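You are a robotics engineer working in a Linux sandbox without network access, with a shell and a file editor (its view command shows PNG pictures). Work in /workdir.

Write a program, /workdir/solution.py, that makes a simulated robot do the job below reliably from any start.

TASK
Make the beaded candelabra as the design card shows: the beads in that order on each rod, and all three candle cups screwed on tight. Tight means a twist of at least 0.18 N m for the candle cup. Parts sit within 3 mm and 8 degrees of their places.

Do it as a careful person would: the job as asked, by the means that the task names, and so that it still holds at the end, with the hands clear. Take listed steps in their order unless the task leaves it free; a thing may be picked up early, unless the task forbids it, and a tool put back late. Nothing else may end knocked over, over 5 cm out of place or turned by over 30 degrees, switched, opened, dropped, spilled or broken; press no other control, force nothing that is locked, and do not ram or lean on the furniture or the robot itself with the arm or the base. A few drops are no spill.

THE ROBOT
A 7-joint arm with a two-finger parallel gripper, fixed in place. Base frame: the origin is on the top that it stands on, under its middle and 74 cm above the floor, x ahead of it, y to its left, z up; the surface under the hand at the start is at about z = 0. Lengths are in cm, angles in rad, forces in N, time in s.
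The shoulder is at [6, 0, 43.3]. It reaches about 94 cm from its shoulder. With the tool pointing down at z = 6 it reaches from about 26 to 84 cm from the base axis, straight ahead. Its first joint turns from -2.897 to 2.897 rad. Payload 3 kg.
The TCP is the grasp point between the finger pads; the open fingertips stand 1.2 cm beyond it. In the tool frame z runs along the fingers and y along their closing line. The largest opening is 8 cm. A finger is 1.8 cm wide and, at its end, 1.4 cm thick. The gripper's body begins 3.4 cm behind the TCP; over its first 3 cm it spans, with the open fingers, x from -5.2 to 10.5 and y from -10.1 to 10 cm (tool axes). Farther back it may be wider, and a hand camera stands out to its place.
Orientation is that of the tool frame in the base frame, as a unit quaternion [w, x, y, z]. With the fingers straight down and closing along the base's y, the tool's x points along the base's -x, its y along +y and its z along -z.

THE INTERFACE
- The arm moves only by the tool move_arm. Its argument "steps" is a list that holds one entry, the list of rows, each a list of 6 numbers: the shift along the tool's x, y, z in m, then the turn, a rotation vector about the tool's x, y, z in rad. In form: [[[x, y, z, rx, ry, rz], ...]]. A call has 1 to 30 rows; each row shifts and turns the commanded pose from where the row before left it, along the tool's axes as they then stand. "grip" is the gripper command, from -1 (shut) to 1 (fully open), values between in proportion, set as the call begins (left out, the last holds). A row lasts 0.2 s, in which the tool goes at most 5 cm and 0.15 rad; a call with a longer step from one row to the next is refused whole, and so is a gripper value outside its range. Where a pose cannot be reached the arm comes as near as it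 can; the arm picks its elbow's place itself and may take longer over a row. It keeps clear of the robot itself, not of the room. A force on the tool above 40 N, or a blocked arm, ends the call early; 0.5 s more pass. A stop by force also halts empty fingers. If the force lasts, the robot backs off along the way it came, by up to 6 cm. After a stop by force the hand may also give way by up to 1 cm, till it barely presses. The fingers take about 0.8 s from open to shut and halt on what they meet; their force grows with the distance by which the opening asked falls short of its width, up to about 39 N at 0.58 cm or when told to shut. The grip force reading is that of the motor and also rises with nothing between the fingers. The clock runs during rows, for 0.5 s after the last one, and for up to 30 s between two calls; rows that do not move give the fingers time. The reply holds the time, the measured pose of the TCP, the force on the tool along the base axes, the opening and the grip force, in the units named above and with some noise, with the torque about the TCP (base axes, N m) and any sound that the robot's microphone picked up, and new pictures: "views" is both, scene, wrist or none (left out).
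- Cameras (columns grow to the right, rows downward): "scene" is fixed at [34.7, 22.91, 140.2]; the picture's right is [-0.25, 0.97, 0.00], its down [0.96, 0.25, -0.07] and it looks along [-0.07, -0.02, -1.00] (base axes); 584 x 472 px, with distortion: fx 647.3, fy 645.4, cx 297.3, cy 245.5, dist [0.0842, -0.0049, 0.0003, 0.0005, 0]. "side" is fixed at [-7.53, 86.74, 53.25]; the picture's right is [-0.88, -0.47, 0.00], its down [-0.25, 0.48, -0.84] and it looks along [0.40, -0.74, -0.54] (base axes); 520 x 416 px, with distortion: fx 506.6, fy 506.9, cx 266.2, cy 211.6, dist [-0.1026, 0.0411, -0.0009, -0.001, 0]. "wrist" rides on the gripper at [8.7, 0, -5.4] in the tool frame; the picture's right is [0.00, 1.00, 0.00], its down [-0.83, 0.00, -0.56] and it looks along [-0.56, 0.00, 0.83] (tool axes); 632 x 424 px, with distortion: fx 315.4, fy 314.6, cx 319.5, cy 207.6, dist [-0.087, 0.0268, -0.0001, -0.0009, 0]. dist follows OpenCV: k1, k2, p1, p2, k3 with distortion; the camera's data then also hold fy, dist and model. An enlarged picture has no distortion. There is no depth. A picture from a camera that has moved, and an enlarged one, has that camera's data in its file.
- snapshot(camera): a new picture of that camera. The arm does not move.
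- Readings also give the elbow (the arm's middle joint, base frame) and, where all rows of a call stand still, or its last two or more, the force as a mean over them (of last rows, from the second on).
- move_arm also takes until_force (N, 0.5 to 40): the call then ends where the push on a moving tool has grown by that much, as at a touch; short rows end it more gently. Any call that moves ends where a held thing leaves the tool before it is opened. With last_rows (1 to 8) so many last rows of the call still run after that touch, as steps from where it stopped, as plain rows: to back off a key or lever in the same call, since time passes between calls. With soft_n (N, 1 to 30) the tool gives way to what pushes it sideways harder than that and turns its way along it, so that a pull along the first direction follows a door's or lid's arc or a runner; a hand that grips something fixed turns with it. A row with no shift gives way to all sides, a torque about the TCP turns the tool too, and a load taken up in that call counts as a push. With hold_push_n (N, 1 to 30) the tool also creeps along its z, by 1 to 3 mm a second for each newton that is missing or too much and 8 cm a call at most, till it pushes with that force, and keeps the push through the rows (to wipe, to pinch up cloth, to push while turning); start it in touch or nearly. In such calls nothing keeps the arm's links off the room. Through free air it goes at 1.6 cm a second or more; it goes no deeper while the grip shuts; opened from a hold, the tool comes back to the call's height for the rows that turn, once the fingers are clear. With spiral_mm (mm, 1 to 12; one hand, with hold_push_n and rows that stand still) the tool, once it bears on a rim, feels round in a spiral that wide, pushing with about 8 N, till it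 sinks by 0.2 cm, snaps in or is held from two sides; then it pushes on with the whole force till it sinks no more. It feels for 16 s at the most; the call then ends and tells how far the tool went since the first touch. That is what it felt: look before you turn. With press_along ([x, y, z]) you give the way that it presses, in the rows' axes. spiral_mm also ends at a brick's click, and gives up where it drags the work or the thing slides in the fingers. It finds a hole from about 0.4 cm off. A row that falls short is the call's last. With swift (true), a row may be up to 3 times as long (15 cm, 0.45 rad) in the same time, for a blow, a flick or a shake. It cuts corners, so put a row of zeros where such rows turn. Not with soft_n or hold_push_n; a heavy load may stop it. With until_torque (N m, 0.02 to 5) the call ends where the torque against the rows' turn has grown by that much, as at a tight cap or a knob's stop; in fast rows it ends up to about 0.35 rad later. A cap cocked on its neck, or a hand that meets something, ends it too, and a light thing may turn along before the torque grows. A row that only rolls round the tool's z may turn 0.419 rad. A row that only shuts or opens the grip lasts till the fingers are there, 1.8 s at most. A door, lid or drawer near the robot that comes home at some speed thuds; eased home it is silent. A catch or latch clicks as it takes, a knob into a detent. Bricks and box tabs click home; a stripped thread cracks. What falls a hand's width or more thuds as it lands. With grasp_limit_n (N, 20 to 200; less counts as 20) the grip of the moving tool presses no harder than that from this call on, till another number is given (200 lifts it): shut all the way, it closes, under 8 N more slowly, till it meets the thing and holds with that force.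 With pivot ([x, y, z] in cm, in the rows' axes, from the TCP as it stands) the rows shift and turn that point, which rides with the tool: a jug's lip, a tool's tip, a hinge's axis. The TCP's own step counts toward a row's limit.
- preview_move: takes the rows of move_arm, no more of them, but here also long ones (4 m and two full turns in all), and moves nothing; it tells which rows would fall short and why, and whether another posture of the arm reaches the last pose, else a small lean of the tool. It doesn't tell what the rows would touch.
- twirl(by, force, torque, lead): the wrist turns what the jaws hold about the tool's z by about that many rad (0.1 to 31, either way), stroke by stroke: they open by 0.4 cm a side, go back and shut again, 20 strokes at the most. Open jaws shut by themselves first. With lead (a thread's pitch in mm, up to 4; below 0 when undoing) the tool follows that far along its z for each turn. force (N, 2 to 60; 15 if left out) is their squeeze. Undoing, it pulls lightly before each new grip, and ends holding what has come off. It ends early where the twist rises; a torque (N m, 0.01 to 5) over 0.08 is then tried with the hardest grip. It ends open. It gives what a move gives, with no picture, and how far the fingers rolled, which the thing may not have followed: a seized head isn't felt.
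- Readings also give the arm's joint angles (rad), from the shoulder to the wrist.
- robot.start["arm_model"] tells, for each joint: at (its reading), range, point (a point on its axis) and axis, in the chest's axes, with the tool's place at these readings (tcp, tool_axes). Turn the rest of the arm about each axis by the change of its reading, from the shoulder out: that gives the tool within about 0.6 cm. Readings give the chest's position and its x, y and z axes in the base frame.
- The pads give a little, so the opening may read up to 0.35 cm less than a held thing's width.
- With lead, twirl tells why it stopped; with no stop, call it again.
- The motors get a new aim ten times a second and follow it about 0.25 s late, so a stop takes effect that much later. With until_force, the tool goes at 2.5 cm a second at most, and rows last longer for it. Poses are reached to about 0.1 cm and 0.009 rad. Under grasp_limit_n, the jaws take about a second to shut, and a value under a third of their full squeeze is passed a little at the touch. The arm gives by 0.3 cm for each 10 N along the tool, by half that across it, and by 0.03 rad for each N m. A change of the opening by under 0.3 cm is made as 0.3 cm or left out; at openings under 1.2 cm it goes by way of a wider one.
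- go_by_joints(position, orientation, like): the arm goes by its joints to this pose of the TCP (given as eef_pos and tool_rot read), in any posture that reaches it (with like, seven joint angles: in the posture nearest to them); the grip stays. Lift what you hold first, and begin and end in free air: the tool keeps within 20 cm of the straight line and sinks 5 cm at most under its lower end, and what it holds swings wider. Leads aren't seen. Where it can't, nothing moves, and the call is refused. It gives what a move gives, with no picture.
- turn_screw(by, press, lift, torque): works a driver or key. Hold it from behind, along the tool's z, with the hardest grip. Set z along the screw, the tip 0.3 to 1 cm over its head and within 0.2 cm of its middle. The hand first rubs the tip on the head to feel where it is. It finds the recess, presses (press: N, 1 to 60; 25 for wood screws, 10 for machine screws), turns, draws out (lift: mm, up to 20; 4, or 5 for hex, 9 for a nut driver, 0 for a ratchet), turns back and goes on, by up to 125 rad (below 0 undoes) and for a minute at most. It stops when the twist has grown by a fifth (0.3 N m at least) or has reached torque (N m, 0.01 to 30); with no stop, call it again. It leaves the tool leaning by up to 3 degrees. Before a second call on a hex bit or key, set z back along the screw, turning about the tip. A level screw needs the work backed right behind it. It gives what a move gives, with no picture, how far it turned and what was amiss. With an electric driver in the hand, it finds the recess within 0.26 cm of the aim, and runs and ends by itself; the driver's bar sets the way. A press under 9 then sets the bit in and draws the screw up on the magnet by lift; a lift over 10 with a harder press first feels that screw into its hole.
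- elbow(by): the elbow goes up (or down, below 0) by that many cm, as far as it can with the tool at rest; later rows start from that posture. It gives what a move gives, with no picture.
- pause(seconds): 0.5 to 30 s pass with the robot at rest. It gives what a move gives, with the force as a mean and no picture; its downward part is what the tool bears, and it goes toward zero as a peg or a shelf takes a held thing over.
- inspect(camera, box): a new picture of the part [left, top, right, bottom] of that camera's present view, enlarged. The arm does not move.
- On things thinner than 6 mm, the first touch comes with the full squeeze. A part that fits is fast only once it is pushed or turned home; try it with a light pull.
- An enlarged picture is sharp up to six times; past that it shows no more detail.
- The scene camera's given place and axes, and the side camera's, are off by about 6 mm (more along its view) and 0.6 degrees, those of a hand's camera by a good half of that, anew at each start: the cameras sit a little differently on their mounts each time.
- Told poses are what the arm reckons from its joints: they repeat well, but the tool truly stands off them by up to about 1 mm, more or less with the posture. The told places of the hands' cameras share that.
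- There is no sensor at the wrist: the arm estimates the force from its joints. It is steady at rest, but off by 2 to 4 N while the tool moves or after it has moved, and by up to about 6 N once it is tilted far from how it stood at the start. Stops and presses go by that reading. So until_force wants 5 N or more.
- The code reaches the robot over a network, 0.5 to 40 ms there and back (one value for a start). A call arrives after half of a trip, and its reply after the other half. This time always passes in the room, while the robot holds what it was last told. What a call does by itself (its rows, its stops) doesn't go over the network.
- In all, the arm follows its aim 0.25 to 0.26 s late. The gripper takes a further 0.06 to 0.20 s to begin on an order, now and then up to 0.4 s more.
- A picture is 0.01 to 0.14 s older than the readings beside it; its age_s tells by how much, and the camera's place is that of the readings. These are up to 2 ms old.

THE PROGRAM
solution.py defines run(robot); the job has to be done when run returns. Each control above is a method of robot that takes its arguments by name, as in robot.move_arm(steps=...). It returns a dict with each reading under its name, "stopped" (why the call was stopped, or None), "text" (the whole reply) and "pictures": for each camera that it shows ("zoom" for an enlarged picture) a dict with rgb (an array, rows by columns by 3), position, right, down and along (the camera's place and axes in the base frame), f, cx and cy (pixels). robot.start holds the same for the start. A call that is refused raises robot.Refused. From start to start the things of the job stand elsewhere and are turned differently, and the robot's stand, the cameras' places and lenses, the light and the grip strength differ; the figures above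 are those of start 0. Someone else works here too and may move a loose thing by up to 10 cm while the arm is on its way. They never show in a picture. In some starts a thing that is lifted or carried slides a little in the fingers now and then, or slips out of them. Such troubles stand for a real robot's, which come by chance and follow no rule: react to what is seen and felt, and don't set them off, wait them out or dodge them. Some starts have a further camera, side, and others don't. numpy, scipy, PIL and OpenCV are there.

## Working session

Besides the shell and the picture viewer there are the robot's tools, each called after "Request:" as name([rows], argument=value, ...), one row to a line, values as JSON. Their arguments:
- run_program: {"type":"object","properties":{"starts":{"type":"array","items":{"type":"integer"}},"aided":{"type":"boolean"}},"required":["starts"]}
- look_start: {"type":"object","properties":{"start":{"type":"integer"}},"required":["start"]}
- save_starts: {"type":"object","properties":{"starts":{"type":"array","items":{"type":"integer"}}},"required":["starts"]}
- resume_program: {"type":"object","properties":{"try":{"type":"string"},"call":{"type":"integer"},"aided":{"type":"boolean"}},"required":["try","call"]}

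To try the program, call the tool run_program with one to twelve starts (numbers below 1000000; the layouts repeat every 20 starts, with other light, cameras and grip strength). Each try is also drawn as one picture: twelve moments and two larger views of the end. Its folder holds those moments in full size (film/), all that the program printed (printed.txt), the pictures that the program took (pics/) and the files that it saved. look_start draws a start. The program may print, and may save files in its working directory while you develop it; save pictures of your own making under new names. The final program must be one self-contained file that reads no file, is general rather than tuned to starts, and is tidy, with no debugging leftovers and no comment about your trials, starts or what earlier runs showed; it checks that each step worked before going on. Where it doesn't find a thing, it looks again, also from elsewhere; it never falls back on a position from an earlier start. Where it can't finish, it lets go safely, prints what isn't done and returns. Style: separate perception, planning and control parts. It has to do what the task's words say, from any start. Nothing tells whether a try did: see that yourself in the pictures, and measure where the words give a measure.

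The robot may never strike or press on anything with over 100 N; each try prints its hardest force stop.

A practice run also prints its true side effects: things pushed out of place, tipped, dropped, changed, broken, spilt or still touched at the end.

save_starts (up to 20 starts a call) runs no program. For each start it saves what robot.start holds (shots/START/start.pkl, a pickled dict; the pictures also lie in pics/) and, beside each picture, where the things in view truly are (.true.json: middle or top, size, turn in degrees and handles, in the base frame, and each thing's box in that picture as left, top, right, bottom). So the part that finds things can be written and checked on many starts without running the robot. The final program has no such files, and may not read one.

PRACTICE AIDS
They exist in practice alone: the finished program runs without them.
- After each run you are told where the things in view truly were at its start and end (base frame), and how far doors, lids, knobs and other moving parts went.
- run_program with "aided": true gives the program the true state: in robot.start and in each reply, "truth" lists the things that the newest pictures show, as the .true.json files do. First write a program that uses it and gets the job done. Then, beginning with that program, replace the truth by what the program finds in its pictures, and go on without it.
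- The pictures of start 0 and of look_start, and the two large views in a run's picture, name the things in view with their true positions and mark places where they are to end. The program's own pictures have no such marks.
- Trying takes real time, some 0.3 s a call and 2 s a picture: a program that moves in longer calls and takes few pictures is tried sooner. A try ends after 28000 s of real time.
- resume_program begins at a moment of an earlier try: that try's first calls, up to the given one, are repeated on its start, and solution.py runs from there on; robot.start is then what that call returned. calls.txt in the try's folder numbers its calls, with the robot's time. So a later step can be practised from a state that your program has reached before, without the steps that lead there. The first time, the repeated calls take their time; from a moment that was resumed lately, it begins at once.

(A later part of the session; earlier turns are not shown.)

```bash
cd /workdir && cat src/30_fit.py src/45_world.py; cat tmp/cupenv.py
```

```text
class Evidence:
    """The edges in one enlarged picture and, for a part, where its colour is."""

    def __init__(self, view, near, colour=None):
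        self.view = view
        self.scale = view.focal[0] / view.depth(near)
        log = cv2.GaussianBlur(np.log(view.rgb.astype(np.float32) + 6), (0, 0), 1.3)
        dx, dy = (cv2.Sobel(log, -1, *order) / 8 for order in ((1, 0), (0, 1)))
        a, b = np.sum(dx * dx - dy * dy, -1), np.sum(2 * dx * dy, -1)
        energy = np.hypot(a, b) + 1e-12
        strength, way = np.sqrt(energy), np.arctan2(b, a) / 2
        grid = np.dstack(np.meshgrid(np.arange(a.shape[1]), np.arange(a.shape[0])))
        step = np.dstack([np.cos(way), np.sin(way)])
        crest = (strength >= sample(strength, grid + step)) & (strength > sample(strength, grid - step))
        weight = crest * energy / (energy + (3 * np.median(strength) + 0.003) ** 2)
        self.edges = np.dstack([weight * a / energy, weight * b / energy]).astype(np.float32)
        self.colour = np.zeros(a.shape, np.float32) if colour is None else colour.astype(np.float32)
        self.levels = {}

    def level(self, blur):
        """Edge directions and colour, smoothed over `blur` cm."""
        if blur not in self.levels:
            sigma = max(blur * self.scale, 1.0)
            edges = cv2.GaussianBlur(self.edges, (0, 0), sigma) * sigma * 2.4
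            edges /= np.maximum(np.linalg.norm(edges, axis=-1, keepdims=True), 1)
            self.levels[blur] = edges, cv2.GaussianBlur(self.colour, (0, 0), sigma)
        return self.levels[blur]

    def lines(self, points, tangents):
        """Short lines in space as pixels with normals."""
        pixels = self.view.project(points)
        along = unit(self.view.project(points + 0.01 * tangents) - pixels)
        return pixels.astype(np.float32), np.stack([along[..., 1], -along[..., 0]], -1).astype(np.float32)

    def part_contours(self, shape, centres, axes, count=64):
        """Pixels, normals and weights of a part's outline and rings, and the outline's length."""
        eye = self.view.origin - centres
        reach = np.linalg.norm(eye, axis=-1, keepdims=True)
        sight, axis = (eye / reach)[:, None], axes[:, None]
        phase = (np.arange(count) + 0.5) * 2 * np.pi / count
        cos, sin = np.cos(phase)[:, None], np.sin(phase)[:, None]
        first = unit(np.cross(self.view.axes[:, 1], sight))
        outward = cos * first + sin * np.cross(sight, first)
        normal = unit(outward + sight * shape.radius / reach[:, None])
        lean = np.sum(normal * axis, -1, keepdims=True)
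        profile = np.array(shape.outline)
        table = np.linspace(-1, 1, 201)
        touch = profile[np.argmax(np.sqrt(1 - table ** 2)[:, None] * profile[:, 0]
                                  + table[:, None] * profile[:, 1], 1)]
        touch = touch[np.rint(lean[..., 0] * 100 + 100).astype(int)]
        points = [centres[:, None] + touch[..., :1] * unit(normal - lean * axis) + touch[..., 1:] * axis]
        tangents = [np.cross(sight, outward)]
        weights = [np.full(lean.shape[:2], 1.0 / count)]
        first, second = across(axis)
        radial = cos[::2] * first + sin[::2] * second
        for radius, height, facing, weight in shape.rings:
            middle = centres[:, None] + height * axis
            seen = facing * np.sum(unit(self.view.origin - middle) * axis, -1)
            points.append(middle + radius * radial)
            tangents.append(np.cross(axis, radial))
            weights.append(np.repeat(ramp(seen, 0.1, 0.3) * weight * 2 / count, radial.shape[1], 1))
        pixels, normals = self.lines(np.concatenate(points, 1), np.concatenate(tangents, 1))
        normals[:, :count] *= np.sign(np.sum(
            normals[:, :count] * (pixels[:, :count] - pixels[:, :count].mean(1, keepdims=True)), -1))[..., None]
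        return pixels, normals, np.concatenate(weights, 1), count

    def rod_contours(self, tips, bare):
        """The same for the end of a rod: its dome, its sides and both edges of its thread."""
        sight = unit(self.view.origin - tips[0])
        side = unit(np.cross(UP, sight))
        toward, arc = np.cross(side, UP), np.linspace(0.15, np.pi - 0.15, 16)[:, None]
        drops = np.linspace(DOME_RADIUS, min(bare, 2.4), 14)[:, None]
        pieces = [(s * ROD_RADIUS * side - drops * UP, UP + 0 * drops, 0.3) for s in (1, -1)]
        for bulge, radius, drop, weight in ((np.cross(sight, side), DOME_RADIUS, DOME_RADIUS, 0.4),
                                            (toward, DOME_RADIUS, DOME_RADIUS, 0.2),
                                            (toward, ROD_RADIUS, THREAD_END, 0.25 * (bare > 1.6))):
            pieces.append((radius * (np.cos(arc) * side + np.sin(arc) * bulge) - drop * UP,
                           np.cos(arc) * bulge - np.sin(arc) * side, weight))
        points, tangents = (np.concatenate([piece[i] for piece in pieces]) for i in (0, 1))
        weights = np.concatenate([np.full(len(p), weight / len(p)) for p, _, weight in pieces])
        return *self.lines(tips[:, None] + points, tangents), weights / weights.sum(), 0

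    def match(self, pixels, normals, weights, outline, blur):
        """How well contours lie on edges, and how well the outline encloses the colour."""
        edges, colour = self.level(blur)
        nx, ny = normals[..., 0], normals[..., 1]
        found = sample(edges, pixels)
        score = np.sum(weights * (found[..., 0] * (nx * nx - ny * ny) + found[..., 1] * 2 * nx * ny - 0.15), -1)
        if outline:
            rim, step = pixels[..., :outline, :], normals[..., :outline, :] * np.float32((0.05 + blur) * self.scale)
            score += 0.6 * np.mean(sample(colour, rim - step) - sample(colour, rim + step), -1)
        return score

    def search(self, contours, guess, span, blur):
        """For each set of contours its best match over sideways shifts, and the shifted place."""
        steps = np.arange(-span, span + 0.01, 1.25 * blur)
        shifts = np.dstack(np.meshgrid(steps, steps)).reshape(-1, 2)
        scores = np.array([self.match(contours[0] + np.float32(s * self.scale), *contours[1:], blur) for s in shifts])
        return scores.max(0), guess + shifts[scores.argmax(0)] @ self.view.axes[:, :2].T


def climb(score, start, spread, stages):
    """Improves a guess by ever closer random samples. Returns it with its score."""
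    rng = np.random.default_rng(0)
    for blur, rounds in stages:
        for size in np.geomspace(1.0, 0.3, rounds) * blur:
            samples = start + rng.normal(0, size, (90, len(spread))) @ spread
            samples[0] = start
            scores = score(samples, blur)
            start = samples[np.argsort(-scores)[:6]].mean(0)
    return start, scores.max()


def refine_part(shape, evidence, pose, stages):
    """Improves a part's middle and axis, given as six numbers, on one picture."""
    def score(samples, blur):
        return evidence.match(*evidence.part_contours(shape, samples[:, :3], unit(samples[:, 3:])), blur)

    sight, spread = unit(evidence.view.origin - pose[:3]), np.eye(6)
    spread[:3, :3] = 0.6 * np.eye(3) + 1.3 * np.outer(sight, sight)
    return climb(score, np.append(pose[:3], unit(pose[3:])), spread, stages)


def triangulate(sightings, height=None, depth_error=0.015):
    """The point that suits pairs of camera place and seen point, and a known height."""
    normal, target = np.zeros((3, 3)), np.zeros(3)
    if height is not None:
        normal, target = np.outer(UP, UP) / 0.06 ** 2, UP * height / 0.06 ** 2
    for origin, point in sightings:
        along = np.outer(unit(point - origin), unit(point - origin))
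        weight = ((np.eye(3) - along) / 0.002 ** 2 + along / depth_error ** 2) / np.sum((point - origin) ** 2)
        normal, target = normal + weight, target + weight @ point
    return np.linalg.solve(normal, target)


def axis_gap(kind, a, b):
    """The angle between two axes; a bead is the same either way up."""
    angle = angle_between(a, b)
    return angle if kind == "cup" else np.minimum(angle, np.pi - angle)


@dataclass
class Fit:
    """A part as the pictures show it."""
    sightings: list
    axis: np.ndarray
    score: float

    @property
    def centre(self):
        return triangulate(self.sightings)

    def centre_near(self, expected):
        """The middle, with its distance from the camera taken from an expected place if the picture agrees."""
        origin, point = self.sightings[-1]
        sight = unit(point - origin)
        further = (expected - point) @ sight
        agrees = abs(further) < 0.4 and np.linalg.norm(expected - point - further * sight) < 0.2
        return point + 0.75 * further * sight * agrees


def fit_part(kind, evidence, guess, axes, span, likely=None):
    """Finds a part near a guess, with its axis near one of those given; in doubt, near the likely one."""
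    def doubt(axis):
        return 0.0 if likely is None else 0.35 * np.minimum(axis_gap(kind, axis, likely), 0.6)

    shape, found = SHAPES[kind], []
    scores, places = zip(*(e.search(e.part_contours(shape, np.tile(guess, (len(axes), 1)), axes, 32), guess, span, 0.08)
                           for e in evidence))
    scores = np.mean(scores, 0) - doubt(axes)
    while len(found) < 4 and scores.max() > -1:
        best = np.argmax(scores)
        poses, matches = zip(*(refine_part(shape, e, np.append(p[best], axes[best]), ((0.08, 4), (0.035, 4)))
                               for e, p in zip(evidence, places)))
        axis = unit(np.sum(poses, 0)[3:])
        found.append((np.mean(matches) - max(angle_between(p[3:], axis) for p in poses), axis, poses))
        scores[axis_gap(kind, axes, axes[best]) < 0.35] = -1
    score, _, poses = max(found, key=lambda f: f[0] - doubt(f[1]))
    poses = [refine_part(shape, e, p, ((0.035, 3), (0.015, 6)))[0] for e, p in zip(evidence, poses)]
    axis = unit(sum(unit(p[3:]) * e.scale for e, p in zip(evidence, poses)))
    return Fit([(e.view.origin, p[:3]) for e, p in zip(evidence, poses)], axis, score)


def fit_rod(evidence, rod, span):
    """A sighting of a rod's tip near where it is thought to be, with its score."""
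    def score(tips, blur):
        return evidence.match(*evidence.rod_contours(tips, rod.bare), blur)

    _, places = evidence.search(evidence.rod_contours(rod.tip[None], rod.bare), rod.tip, span, 0.035)
    tip, match = climb(score, places[0], evidence.view.axes[:, :2].T, ((0.035, 2), (0.015, 4)))
    return (evidence.view.origin, tip), match


def prism_distance(sideways, above):
    """The distance to an upright prism, from those to its wall and to its top."""
    return np.where((sideways > 0) & (above > 0), np.hypot(sideways, above), np.maximum(sideways, above))


class World:
    """All that stands on the table, and how far points in space are from it."""
    FAR = 4.0       # greater distances are not told apart

    def __init__(self, base, mats, card, clutter, parts, rods):
        self.base, self.mats, self.card, self.parts, self.rods = base, mats, card, parts, rods
        self.slack = 0.0        # how far the hand may enter the clutter's hull, which is wider than the clutter
        free = [(clutter <= z).astype(np.uint8) for z in range(32)]
        beside = [np.minimum(cv2.distanceTransform(f, cv2.DIST_L2, 5) * CELL, self.FAR) for f in free]
        self.clutter = np.array(
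            [np.min([np.hypot(beside[z - k], max(k - 1, 0)) for k in range(min(z, 4) + 1)], 0)
             - np.clip(clutter - z - 0.5, 0, cv2.distanceTransform(1 - free[z], cv2.DIST_L2, 5) * CELL)
             for z in range(32)], np.float32)

    def with_slack(self, slack):
        world = copy(self)
        world.slack = slack
        return world

    def without(self, part):
        world = copy(self)
        world.parts = [other for other in self.parts if other is not part]
        return world

    def floor(self, xy, margin=0.0):
        """The height of the table, a mat or the base under points."""
        return np.max([slab.top * (slab.outside(xy[..., :2]) < margin) for slab in (self.base, *self.mats)], 0)

    def resting_heights(self, part):
        """The least and the greatest height at which a part's middle lies if it rests on what is under it."""
        phase = np.linspace(0, 2 * np.pi, 32)[:, None, None]
        first, second = across(part.axis)
        radii, heights = SHAPES[part.kind].profile.T[..., None]
        skin = (radii * (np.cos(phase) * first + np.sin(phase) * second) + heights * part.axis).reshape(-1, 3)
        return [np.max(self.floor(part.centre + skin, margin) - skin[:, 2]) for margin in (-0.25, 0.25)]

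    def pillars(self, without):
        """The rods with their loads, the loose parts and the arm's column as (place, radius, top)."""
        yield SHOULDER[:2], COLUMN_RADIUS, 52.0
        cup, leeway = SHAPES["cup"], min(self.slack / 3, 0.7)
        for rod in self.rods:
            if rod is not without:
                seat = rod.seat(rod.beads)[2]
                wide = [count for count in range(1, rod.beads + 1) if SHAPES[rod.design[count - 1]].widest > 1.25]
                if wide:
                    yield rod.tip[:2], 1.6 - leeway, rod.seat(wide[-1])[2]
                if rod.beads:
                    yield rod.tip[:2], 1.25 - leeway, seat
                if rod.has_cup:
                    yield rod.tip[:2], cup.widest, seat + 1.3
                    yield rod.tip[:2], cup.radius, seat + cup.below + cup.above
                yield rod.tip[:2], 0.75 - leeway / 2, rod.tip[2]
        for part in self.parts:
            if part is not without:
                shape = SHAPES[part.kind]
                yield part.centre[:2], shape.widest, part.centre[2] + shape.above + 0.2

    def distance(self, points, without=None):
        """The distance of points from all but the table, the mats and one rod or part."""
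        flat = points.reshape(-1, 3)
        x, y, z = np.array(flat.T, np.float32, order="C")
        index = (z, (x - GRID_ORIGIN[0]) / CELL + 0.5, (y - GRID_ORIGIN[1]) / CELL + 0.5)
        nearest = self.clutter.ravel()[np.ravel_multi_index([i.astype(int) for i in index], self.clutter.shape, "clip")]
        nearest += self.slack
        for slab in (self.base, STAND):
            near = np.flatnonzero(z < slab.top + self.FAR)
            nearest[near] = np.minimum(nearest[near], prism_distance(slab.outside(flat[near, :2]), z[near] - slab.top))
        if self.card:
            nearest = np.minimum(nearest, self.card.distance(flat))
        low, high = (np.array([extreme(x), extreme(y), extreme(z)]) for extreme in (np.min, np.max))
        for place, radius, top in self.pillars(without):
            reach = radius + self.FAR
            if low[2] < top + self.FAR and np.all((place > low[:2] - reach) & (place < high[:2] + reach)):
                square = (x - float(place[0])) ** 2 + (y - float(place[1])) ** 2
                near = np.flatnonzero((square < reach ** 2) & (z < top + self.FAR))
                nearest[near] = np.minimum(nearest[near], prism_distance(np.sqrt(square[near]) - radius, z[near] - top))
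        return nearest.reshape(points.shape[:-1])

    def above_floor(self, points, margin):
        """The height of points over what lies under them, as far as it is small."""
        heights = points[..., 2].copy()
        low = heights < BASE_TOP + 2.5
        heights[low] -= self.floor(points[low], margin)
        return heights

    def body_room(self, positions, axes):
        """For poses of the hand: the room round its body."""
        points = positions[:, None] + BODY_POINTS @ np.swapaxes(axes, 1, 2)
        return np.minimum(self.distance(points), self.above_floor(points, 0.5)).min(1)

    def finger_room(self, positions, axes, opening, target=None):
        """For poses of the hand: the room round its fingers, under them, and under them if a mat lay nearer."""
        points = positions[:, None] + finger_points(round(opening, 1)) @ np.swapaxes(axes, 1, 2)
        return self.distance(points, target).min(1), *(self.above_floor(points, m).min(1) for m in (0.0, 0.3))

    def link_room(self, joints):
        """For rows of joint angles: the room round the forearm and the wrist."""
        positions, axes, elbows, wrists, sides = forward_kinematics(joints)
        centres = np.stack([(elbows + wrists) / 2, (elbows + 3 * wrists) / 4 + 6 * sides, wrists + 7 * sides, wrists,
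                            positions - HAND_LENGTH * axes[..., 2]], 1)
        points = (centres[:, :, None] + LINK_RADIUS * spread_directions(30)[8:]).reshape(len(joints), -1, 3)
        return np.minimum(self.distance(points), points[..., 2] - MAT_TOP).min(1)

    @property
    def transit_height(self):
        """The height of the TCP at which the hand and its load pass over the candelabra."""
        return ROD_TIPS[1] + 4 + 2.5 * self.rods[1].has_cup


exec(open('/workdir/dev/S.py').read())
import json
D='/workdir/runs/048_start131002'
def P(f):
    d=json.load(open(f[:-4]+'.json')); d['rgb']=cv2.imread(f)[:,:,::-1].copy(); return d
calls=[int(l.split()[0]) for l in open(D+'/calls.txt') if l.split()[3]=='inspect']
M=dict(zip(calls,sorted(glob.glob(D+'/pics/*_zoom.png'),key=lambda f:int(os.path.basename(f).split('_')[0]))))
if not os.path.exists('/workdir/tmp/cupenv.pkl'):
    pics=[P(f) for f in sorted(glob.glob(D+'/pics/0??_wrist.png'))[1:]]
    pal=Palette([p['rgb'] for p in pics]); mount,_=calibrate(pics,pal); pickle.dump((pal.cast,mount),open('/workdir/tmp/cupenv.pkl','wb'))
pal=Palette.__new__(Palette); pal.cast,mount=L('/workdir/tmp/cupenv.pkl')
def VW(n): return View(P(M[n]),mount)
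def mid(v,z):
    r=v.rays([[v.rgb.shape[1]/2,v.rgb.shape[0]/2]])[0]; return v.origin+r*(z-v.origin[2])/r[2]
def EV(v,c): return Evidence(v,c,pal.classes(v.rgb)['cup'])
```

```bash
cd /workdir && cp solution.py tmp/solution_048.py && printf 'def run(robot):\n    print("idle")\n' > solution.py && ls -d runs/048_* && grep -n . runs/048_start131002/printed.txt | head -30 && wc -l runs/048_start131002/calls.txt
```

```text
runs/048_start108018
runs/048_start119011
runs/048_start120008
runs/048_start131002
runs/048_start20001
runs/048_start31003
runs/048_start42005
runs/048_start53007
runs/048_start64010
runs/048_start75012
runs/048_start86013
runs/048_start97014
1:Setback: the hand was stopped on its way: stopped in row 2: the held thing left the tool; the commanded pose is now the measured one
2:Setback: the teal part has left the fingers
3:The first outer cup is tight at a twist of 0.30 N m.
4:Setback: the cup part has left the fingers
5:Setback: the cup part cannot be made out between the fingers
6:Setback: the cup part is not where it was
7:The second outer cup is tight at a twist of 0.33 N m.
8:Setback: the cup part is not where it was
9:Setback: the cup part cannot be made out between the fingers
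10:Setback: the fingers do not get hold of the cup part
11:Setback: the fingers do not get hold of the cup part
12:Setback: the fingers do not get hold of the cup part
13:Setback: the fingers do not get hold of the cup part
14:Setback: the fingers do not get hold of the cup part
15:Setback: the fingers do not get hold of the cup part
16:Setback: the fingers do not get hold of the cup part
17:Setback: the fingers do not get hold of the cup part
18:Setback: the fingers do not get hold of the cup part
19:Setback: the fingers do not get hold of the cup part
20:Setback: the fingers do not get hold of the cup part
21:Setback: the fingers do not get hold of the cup part
22:Setback: the fingers do not get hold of the cup part
23:Setback: the fingers do not get hold of the cup part
24:Setback: the fingers do not get hold of the cup part
25:Setback: the fingers do not get hold of the cup part
26:Setback: the fingers do not get hold of the cup part
27:Setback: the fingers do not get hold of the cup part
28:Not done: the cup of the middle rod is not on
3936 runs/048_start131002/calls.txt
```

Request:
resume_program(try="048_start131002", call=1)

```text
start 131002: the program ran to its end; ended at 1 s after 0 calls; force stops 0; side effects: none; picture: runs/049_start131002/film.png
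truly, at the start (base frame, cm): candelabra base middle [30.8, -3.6, 7.5], turned -14.0 degrees; spacer bead middle [53.2, 13.4, 1.3], turned -72.0 degrees; round bead middle [49.2, 19.5, 2.1], turned 82.0 degrees; barrel bead middle [57.4, 18.1, 2.1], turned 122.0 degrees; spacer bead middle [41.4, 12.6, 1.3], turned 162.0 degrees; spacer bead middle [6.3, -21.7, 1.3], turned -39.0 degrees; round bead middle [1.0, -41.9, 1.3], turned 46.0 degrees; barrel bead middle [11.6, -17.3, 2.1], turned -68.0 degrees; spacer bead middle [22.1, -31.1, 1.3], turned -75.0 degrees; spacer bead middle [-0.1, -24.5, 0.5], turned 25.0 degrees; round bead middle [53.1, 23.0, 2.1], turned 82.0 degrees; disc bead middle [24.5, -26.0, 1.4], turned -107.0 degrees; barrel bead middle [45.7, 7.8, 2.1], turned 162.0 degrees; disc bead middle [16.6, -28.9, 1.4], turned -117.0 degrees; round bead middle [45.3, 16.1, 2.1], turned -118.0 degrees; spacer bead middle [14.2, -24.0, 1.3], turned 171.0 degrees
truly, at the end (base frame, cm): candelabra base middle [30.8, -3.6, 7.5], turned -14.0 degrees; spacer bead middle [53.2, 13.4, 1.3], turned -72.0 degrees; round bead middle [49.2, 19.5, 2.1], turned 82.0 degrees; barrel bead middle [57.4, 18.1, 2.1], turned 122.0 degrees; spacer bead middle [41.4, 12.6, 1.3], turned 162.0 degrees; spacer bead middle [6.3, -21.7, 1.3], turned -39.0 degrees; round bead middle [1.0, -41.9, 1.3], turned 46.0 degrees; barrel bead middle [11.6, -17.3, 2.1], turned -68.0 degrees; spacer bead middle [22.1, -31.1, 1.3], turned -75.0 degrees; spacer bead middle [-0.1, -24.5, 0.5], turned 25.0 degrees; round bead middle [53.1, 23.0, 2.1], turned 82.0 degrees; disc bead middle [24.5, -26.0, 1.4], turned -107.0 degrees; barrel bead middle [45.7, 7.8, 2.1], turned 162.0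 degrees; disc bead middle [16.6, -28.9, 1.4], turned -117.0 degrees; round bead middle [45.3, 16.1, 2.1], turned -118.0 degrees; spacer bead middle [14.2, -24.0, 1.3], turned 171.0 degrees
idle
```

```bash
cd /workdir && cp tmp/solution_048.py solution.py && wc -l solution.py
```

```text
2157 solution.py
```

```bash
cd /workdir && cat dev/ed.py && cat tmp/x_hang2.py && cat dev/debug.py && sed -n 1290,1390p runs/048_start131002/calls.txt | cut -c1-110 | awk 'NR%2==1'
```

```text
def sub(p,a,b):
    p='/workdir/src/'+p+'.py' if '/' not in p else p
    s=open(p).read(); assert s.count(a)==1,(p,s.count(a),a); open(p,'w').write(s.replace(a,b))
def between(p,a,b,new):
    p='/workdir/src/'+p+'.py' if '/' not in p else p
    s=open(p).read(); i=s.index(a); j=s.index(b,i) if b else len(s); open(p,'w').write(s[:i]+new+s[j:])


class Stop(Exception): pass
_work = Job.work
def work(j):
    rod = j.rods[1]
    j.rods[0].beads = j.rods[2].beads = 4
    j.arm.open(grasp_opening('gold') + 0.3); j.hold = None
    j.arm.move(j.arm.aim.moved(2.5 * UP), 2.0, until_force=BUMP_N)
    j.unchecked = rod
    try: _work(j)
    except Stop: pass
def _added(r, j, rod): raise Stop
wrap(Job, 'add_part', _added)
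Job.work = work


# ---- development only ----
import pickle, time, functools, traceback
np.set_printoptions(precision=2, suppress=True, linewidth=200)
DBG = dict(n=0, calls=0, job=None)
def say(*a):
    j = DBG['job']; print('[%d %.0fs]' % (DBG['calls'], j.arm.reading['clock']), *a)
def wrap(owner, name, after=None, before=None):
    f = owner[name] if isinstance(owner, dict) else getattr(owner, name)
    def g(*a, **k):
        pre = before(*a, **k) if before else None
        t = time.process_time(); r = f(*a, **k); DBG['dt'] = time.process_time() - t; DBG['pre'] = pre
        if after: after(r, *a, **k)
        return r
    if isinstance(owner, dict): owner[name] = g
    else: setattr(owner, name, g)
G = globals()
def keep(tag, **d):
    DBG['n'] += 1; name = 'd%03d_%s.pkl' % (DBG['n'], tag); pickle.dump(d, open(name, 'wb')); return name[:4]
def pack(e):
    v = e.view; return dict(origin=v.origin, axes=v.axes, focal=v.focal, centre=v.centre, png=cv2.imencode('.jpg', v.rgb, [1, 97, cv2.IMWRITE_JPEG_SAMPLING_FACTOR, 0x111111])[1])
def _fit(r, kind, ev, guess, axes, span, likely=None):
    j = DBG['job']
    n = keep('fit', kind=kind, views=[pack(e) for e in ev], guess=guess, axes=axes, span=span, cast=j.camera.palette.cast, centre=r.centre, axis=r.axis, sightings=r.sightings, pose=(j.arm.pose.position, j.arm.pose.axes), held=j.arm.holding, gap=j.arm.reading['finger_gap'], score=r.score)
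    say(n, 'fit', kind, 'n%d' % len(ev), 'c', r.centre, 'd', r.centre - guess, 'ax', r.axis, 'sc %.2f' % r.score, '%.1fs' % DBG['dt'])
wrap(G, 'fit_part', _fit)
def _rod(r, e, rod, span):
    n = keep('rod', views=[pack(e)], tip=rod.tip.copy(), beads=rod.beads, design=rod.design, span=span, found=r[0][1])
    say(n, 'rod', triangulate([r[0]], rod.tip[2], 1.), 'sc %.2f' % r[1], 'free', triangulate([DBG.get('ls', r[0]), r[0]], None, 1.) if span < .5 else ''); DBG['ls'] = r[0]
wrap(G, 'fit_rod', _rod)
def _plan(name):
    def h(r, world, *a, **k):
        if DBG.get('quiet'): return
        if r is None: say(name, 'NONE', '%.1fs' % DBG['dt']); return
        A = r.pose.axes
        say(name, r.pose.position, 'yaw %.0f pitch %.0f roll %.0f' % tuple(np.degrees([np.arctan2(-A[0, 1], A[1, 1]), np.arcsin(A[2, 0]), np.arcsin(A[2, 1])])), 'cost %.1f' % r.cost, 'q', r.joints.round(1), '%.1fs' % DBG['dt'])
    wrap(G, name, h)
for _n in ('plan_grasp', 'plan_threading', 'plan_set_down', 'plan_look', 'plan_turning', 'plan_slide'): _plan(_n)
def _hold(r, j):
    say('hold', j.hold.centre, j.hold.axis, 'was', DBG['pre'].centre, DBG['pre'].axis, 'gap', j.arm.reading['finger_gap'])
wrap(Job, 'examine_hold', _hold, lambda j: j.hold)
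def _creep(r, arm, goal, way, halts):
    say('creep', r, 'left', arm.pose.position - goal.position, 'of %.2f' % halts[-1], 'F', arm.reading['ft_force'], 'tilt %.3f' % turn_between(arm.pose.axes, goal.axes))
wrap(Arm, 'creep', _creep)
wrap(Job, 'turn_cup', lambda r, j, rod, g, m: say('stroke %.1f' % rod.turned, 'free' if r else 'STOPPED', g.height, g.force, rod.stiff_strokes, rod.tight, m.position, j.arm.joints.round(1), 'F', DBG.get('F')))
wrap(Arm, 'screw', lambda r, arm, *a, **k: DBG.update(F=(arm.reading['ft_force'], arm.reading['moment'][2], arm.reading['gripper_force'], (arm.reading['stopped'] or '')[17:35])))
wrap(Arm, 'twist_after', lambda r, arm, a: DBG.setdefault('tw', []).append(r))
wrap(Arm, 'wring', lambda r, arm, a, t, idle: (say('WRING %.2f' % (r - idle), 'idle %.2f' % idle, 'N %.0f' % arm.reading['gripper_force'], np.array(DBG['tw']) - idle), DBG['tw'].clear()))
wrap(Arm, 'idle_twist', lambda r, arm: (say('IDLE %.2f' % r, np.array(DBG['tw'])), DBG['tw'].clear()))
wrap(G, 'grasp_cost', lambda r, *a: DBG.update(quiet=0), lambda *a: DBG.update(quiet=1))
wrap(Job, 'slide', lambda r, j, p, w: say('SLID', r, 'worth %.1f' % w, DBG.pop('from'), '->', p.centre), lambda j, p, w: DBG.update({'from': p.centre.copy()}))
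wrap(Job, 'fetch', before=lambda j, rod: say('==== fetch', rod.top_part.kind, rod.name))
wrap(G, 'onward_costs', lambda r, *a: (DBG.update(quiet=0), say('onward', r.round(1))), lambda *a: DBG.update(quiet=1))
def _int(r, j, pics):
    say('base', r.base.centre, '%.1f' % np.degrees(r.base.yaw), 'sc %.2f' % r.base.score, 'mount', j.camera.mount, ' '.join('%s(%.0f,%.0f)%.2f' % (p.kind, *p.centre[:2], p.score) for p in r.parts), '%.1fs' % DBG['dt'])
wrap(Job, 'interpret', _int, lambda j, pics: keep('survey', pics=[dict(p) for p in pics]))
class Spy:
    def __init__(s, r): s.r = r; s.start = r.start; s.Refused = r.Refused
    def __getattr__(s, n):
        def f(**k):
            try: r = getattr(s.r, n)(**k)
            except s.r.Refused as e:
                DBG['calls'] += 1; say('REFUSED', n, str(e)[:200]); raise
            DBG['calls'] += 1
            odd = [t for t in r['text'].split('\n') if not t.startswith(('clock', 'eef_pos', 'tool_rot', 'ft_force', 'moment', 'finger_gap', 'gripper_force', 'joint', 'elbow', 'chest', 'mean force', 'every row', 'fingers rolled', 'strokes', 'stops so far', 'hardest press'))]
            if n not in ('snapshot', 'inspect', 'twirl') and odd and 'changed by as much' not in odd[0] and 'torque grew' not in odd[0]: say('!!', n, r.get('eef_pos'), r.get('ft_force'), r.get('finger_gap'), [o[:230] for o in odd])
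            return r
        return f
wrap(Job, '__init__', lambda r, j, robot: DBG.update(job=j))
_print = print
def print(*a):
    if a[0] == 'Setback:':
        _print('[%d %.0fs]' % (DBG['calls'], DBG['job'].arm.reading['clock']), end=' ')
        if not isinstance(a[1], Setback): _print(traceback.format_exc())
    _print(*a)
_run = run
def run(robot):
    try: _run(Spy(robot))
    except Exception: print(traceback.format_exc())
    print(' ' * 2000 + 'END')
wrap(Job, 'sits_straight', lambda r, j, rod: say('STRAIGHT?', r, 'tilt %.2f' % angle_between(j.arm.pose.axes @ j.hold.axis, UP), 'in %.2f' % (rod.tip[2] - j.arm.pose.to_base(j.hold.mouth)[2])))
1290 1587.7 s move_arm
1292 1588.8 s go_by_joints
1294 1589.5 s snapshot
1296 1591.4 s move_arm
1298 1592.5 s go_by_joints
1300 1593.2 s snapshot
1302 1595.1 s move_arm
1304 1596.2 s go_by_joints
1306 1596.9 s snapshot
1308 1598.8 s move_arm
1310 1599.9 s go_by_joints
1312 1600.6 s snapshot
1314 1602.4 s move_arm
1316 1603.6 s go_by_joints
1318 1604.3 s snapshot
1320 1606.1 s move_arm
1322 1607.3 s go_by_joints
1324 1608.0 s snapshot
1326 1609.8 s move_arm
1328 1611.6 s go_by_joints
1330 1615.0 s go_by_joints
1332 1617.5 s move_arm
1334 1618.8 s go_by_joints
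1336 1619.5 s snapshot
1338 1621.5 s move_arm
1340 1622.7 s go_by_joints
1342 1623.4 s snapshot
1344 1625.4 s move_arm
1346 1626.7 s go_by_joints
1348 1627.5 s snapshot
1350 1629.4 s move_arm
1352 1630.7 s go_by_joints
1354 1631.4 s snapshot
1356 1633.4 s move_arm
1358 1634.7 s go_by_joints
1360 1635.4 s snapshot
1362 1644.6 s go_by_joints
1364 1647.9 s go_by_joints
1366 1649.4 s preview_move
1368 1651.9 s move_arm
1370 1653.0 s move_arm
1372 1657.9 s move_arm
1374 1658.7 s inspect
1376 1661.5 s move_arm
1378 1664.7 s move_arm
1380 1667.3 s move_arm
1382 1669.3 s move_arm
1384 1670.2 s move_arm
1386 1672.4 s go_by_joints
1388 1675.6 s go_by_joints
1390 1681.0 s move_arm
```

```bash
cd /workdir && cat src/60_arm.py && cat dev/S.py && sed -n 1,94p src/40_arm_model.py | grep -n -A12 'BODY_POINTS\|def finger_points' | head -50
```

```text
# ======================================================================================
# Control
# ======================================================================================

STILL = [0.0] * 6
FAST_TURN = 0.145       # rad a row
TOUCH_N, SLIDE_N, BUMP_N, STRAIN_N = 6, 7, 9, 17


class Setback(Exception):
    """A step did not work. The job goes on after a fresh look at the table."""


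MISHAPS = (Setback, ValueError, IndexError, cv2.error)      # the last three come of pictures that make no sense


class Arm:
    """The robot's controls in terms of poses. Rows start from the commanded pose, kept in `aim`."""

    def __init__(self, robot):
        self.robot, self.reading = robot, robot.start
        self.aim, self.shut = self.pose, False

    @property
    def pose(self):
        turned = Rotation.from_quat(np.roll(self.reading["tool_rot"], -1))
        return Pose(np.array(self.reading["eef_pos"], float), turned.as_matrix())

    @property
    def joints(self):
        return np.array(self.reading["joint angles"], float)

    @property
    def holding(self):
        return self.shut and self.reading["finger_gap"] > 0.5

    def ask(self, control, **arguments):
        """The reply of one of the robot's controls. A refusal is a setback."""
        try:
            return control(**arguments)
        except self.robot.Refused as refusal:
            raise Setback(f"a call was refused: {refusal}") from refusal

    def run(self, rows, **options):
        self.reading = self.ask(self.robot.move_arm, steps=[rows], **options)
        return not self.reading["stopped"]

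    @staticmethod
    def rows(start, goal, step, angle=0.1):
        shift, spin = start.way_to(goal)
        count = int(max(1, np.ceil(np.linalg.norm(shift) / step), np.ceil(np.linalg.norm(spin) / angle)))
        return [[*map(float, shift @ start.axes @ turn(spin * i / count) / count / 100), *map(float, spin / count)]
                for i in range(count)]

    def can_reach(self, *poses):
        """Whether straight moves lead through these poses."""
        rows = [row for a, b in zip((self.aim, *poses), poses) for row in self.rows(a, b, 20)]
        return len(rows) <= 30 and "would fall short" not in self.ask(self.robot.preview_move, steps=[rows])["text"]

    def move(self, goal, step=3.0, angle=0.1, **options):
        """Goes straight to a pose, by `step` cm and `angle` rad a row. Tells whether it got there."""
        start, rows = self.aim, self.rows(self.aim, goal, step, angle)
        arrived = all(self.run(rows[i:i + 30], **options) for i in range(0, len(rows), 30))
        if not arrived:
            goal = start.nearest_on_way(goal, self.pose) if "row's line" in self.reading["stopped"] else self.pose
        self.take_aim(goal)
        return arrived

    def take_aim(self, expected):
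        pose = self.pose
        near = np.linalg.norm(pose.position - expected.position) < 0.35
        self.aim = expected if near and turn_between(pose.axes, expected.axes) < 0.03 else pose

    def creep(self, goal, way, halts):
        """Comes up to a pose from the side `way`, taking out the arm's own error at each halt."""
        correction = np.zeros(3)
        for distance in halts:
            wanted = goal.moved(distance * way)
            if not self.move(wanted.moved(correction), 0.5 if distance > 1.0 else 0.2, until_force=TOUCH_N):
                return False
            correction = self.aim.position - self.pose.position
        return True

    def swing(self, goal, stops):
        """Goes to a pose by turning the joints evenly from stop to stop. Tells whether the arm took that way."""
        path = joint_path([self.joints, *stops], SWING_STEP)
        poses = [*map(Pose, *forward_kinematics(path)[:2])][:-1] + [goal]
        for pose, like in zip(poses, path):
            try:
                self.reading = self.robot.go_by_joints(
                    position=pose.position.tolist(), like=like.tolist(),
                    orientation=np.roll(Rotation.from_matrix(pose.axes).as_quat(), 1).tolist())
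            except self.robot.Refused:
                return False
            self.take_aim(pose)
            if self.reading["stopped"]:
                raise Setback("the arm was stopped on its way: " + self.reading["stopped"])
        return True

    def draw(self, shift):
        """Presses the fingertips on what they touch and keeps that push through a level shift."""
        goal = self.aim.moved(shift)
        self.run([STILL] * 4 + self.rows(self.aim, goal, 0.26), hold_push_n=SLIDE_N, until_force=3 * SLIDE_N,
                 press_along=(-UP @ goal.axes).tolist())
        self.aim = self.pose

    def settle(self):
        self.run([STILL])

    def work_fingers(self, command, **options):
        """Gives the gripper a command. Tells whether it ran its course."""
        done = self.run([STILL], grip=command, **options)
        if not done:
            self.aim = self.pose
        return done

    def open(self, opening):
        self.shut = False
        any(self.work_fingers(float(min(opening / 4 - 1, 1))) for _ in range(3))

    def close(self, force=LIGHT_GRIP_N):
        self.shut = True
        return self.work_fingers(-1, grasp_limit_n=force)

    def screw(self, angle, rate=FAST_TURN, **options):
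        """Turns along the thread. Returns how far it got."""
        start = self.aim
        goal = start.spun(angle).moved(-angle * THREAD_PITCH / (2 * np.pi) * UP)
        self.move(goal, angle=rate, until_force=STRAIN_N, **options)
        return turn_between(start.axes, self.aim.axes)

    def twist_after(self, angle):
        """Turns a short step along the thread and reads the twist."""
        self.screw(angle)
        return self.reading["moment"][2]

    def idle_twist(self):
        """What the twist reads while the hand turns with nothing in its fingers."""
        return np.mean([self.twist_after(0.03) for _ in range(5)])

    def wring(self, angle, torque, idle):
        """Turns in short steps till the twist is that much over its idle reading. Returns the most it read."""
        twists, most = [idle] * 4, idle
        for _ in range(int(angle / 0.07)):
            twists.append(self.twist_after(0.07))
            if self.reading["stopped"]:
                break
            most = max(most, np.mean(twists[-4:]))
            if most > idle + torque:
                break
        return most


class Camera:
    """The hand camera, with its colours and its mount as learnt from the first pictures."""

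    def __init__(self, arm):
        self.arm, self.palette, self.mount = arm, None, np.zeros(6)
        self.last = self.last_pose = None

    def picture(self):
        self.arm.settle()
        self.last = self.arm.ask(self.arm.robot.snapshot, camera="wrist")["pictures"]["wrist"]
        self.last_pose = self.arm.pose
        return self.last

    def box(self, point, radius):
        """The part of the present view that shows a ball, or None if it is out of view."""
        view, point = View(self.last, self.mount), self.last_pose.to_base(self.arm.pose.to_tool(point))
        if view.depth(point) < 0.6 * np.linalg.norm(point - view.origin):
            return None
        pixel, half = view.project(point), max(radius * view.focal[0] / view.depth(point), 35)
        size, halves = np.array(view.rgb.shape[1::-1]) - 1, np.array([1.5, 1]) * half
        if np.any(pixel < 0.6 * half) or np.any(pixel > size - 0.6 * half):
            return None
        corner = np.clip(pixel - halves, 0, np.maximum(size - 2 * halves, 0))
        return [*corner.tolist(), *np.minimum(corner + 2 * halves, size).tolist()]

    def zoom(self, point, radius, kind=None):
        """An enlarged picture of a place, made ready for fitting."""
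        self.arm.settle()
        box = self.box(point, radius)
        if box is None:
            raise Setback("the place to look at is out of view")
        view = View(self.arm.ask(self.arm.robot.inspect, camera="wrist", box=box)["pictures"]["zoom"], self.mount)
        return Evidence(view, point, self.palette.classes(view.rgb)[kind] if kind else None)


import glob,pickle,time,sys,os
for _f in sorted(glob.glob('/workdir/src/*.py')): exec(compile(open(_f).read(),_f,'exec'))
np.set_printoptions(precision=3,suppress=True,linewidth=170)
def draw(e,con):
    im=e.view.rgb[:,:,::-1].copy(); p,n,w,_=con
    for (x,y),k in zip(p[0],np.atleast_2d(w)[0]):
        if k>0.002: cv2.circle(im,(int(x*16),int(y*16)),16,(0,0,255),-1,cv2.LINE_AA,4)
    return im
def mont(ims,nc,sc=1,out='/workdir/tmp/a.png'):
    ims=[cv2.resize(i,None,fx=sc,fy=sc,interpolation=cv2.INTER_AREA) for i in ims]
    H=max(i.shape[0] for i in ims); W=max(i.shape[1] for i in ims); M=np.zeros(((len(ims)+nc-1)//nc*H,nc*W,3),np.uint8)
    for k,i in enumerate(ims): M[k//nc*H:k//nc*H+i.shape[0],k%nc*W:k%nc*W+i.shape[1]]=i if i.ndim==3 else i[...,None]
    cv2.imwrite(out,M)
def L(f): return pickle.load(open(f,'rb'))
86:def finger_points(opening):
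87-    one = np.concatenate([box_points((-0.9, 0, -1.0), (0.9, 1.4, FINGER_REACH), 0.72),
88-                          box_points((-1.05, 0, -3.4), (1.05, 2.4, -1.4), 1.2)]) + TOOL_Y * opening / 2
89-    return np.concatenate([one, one * [1, -1, 1]])
90-
91-
92:BODY_POINTS = hand_body()
93-
94-
```

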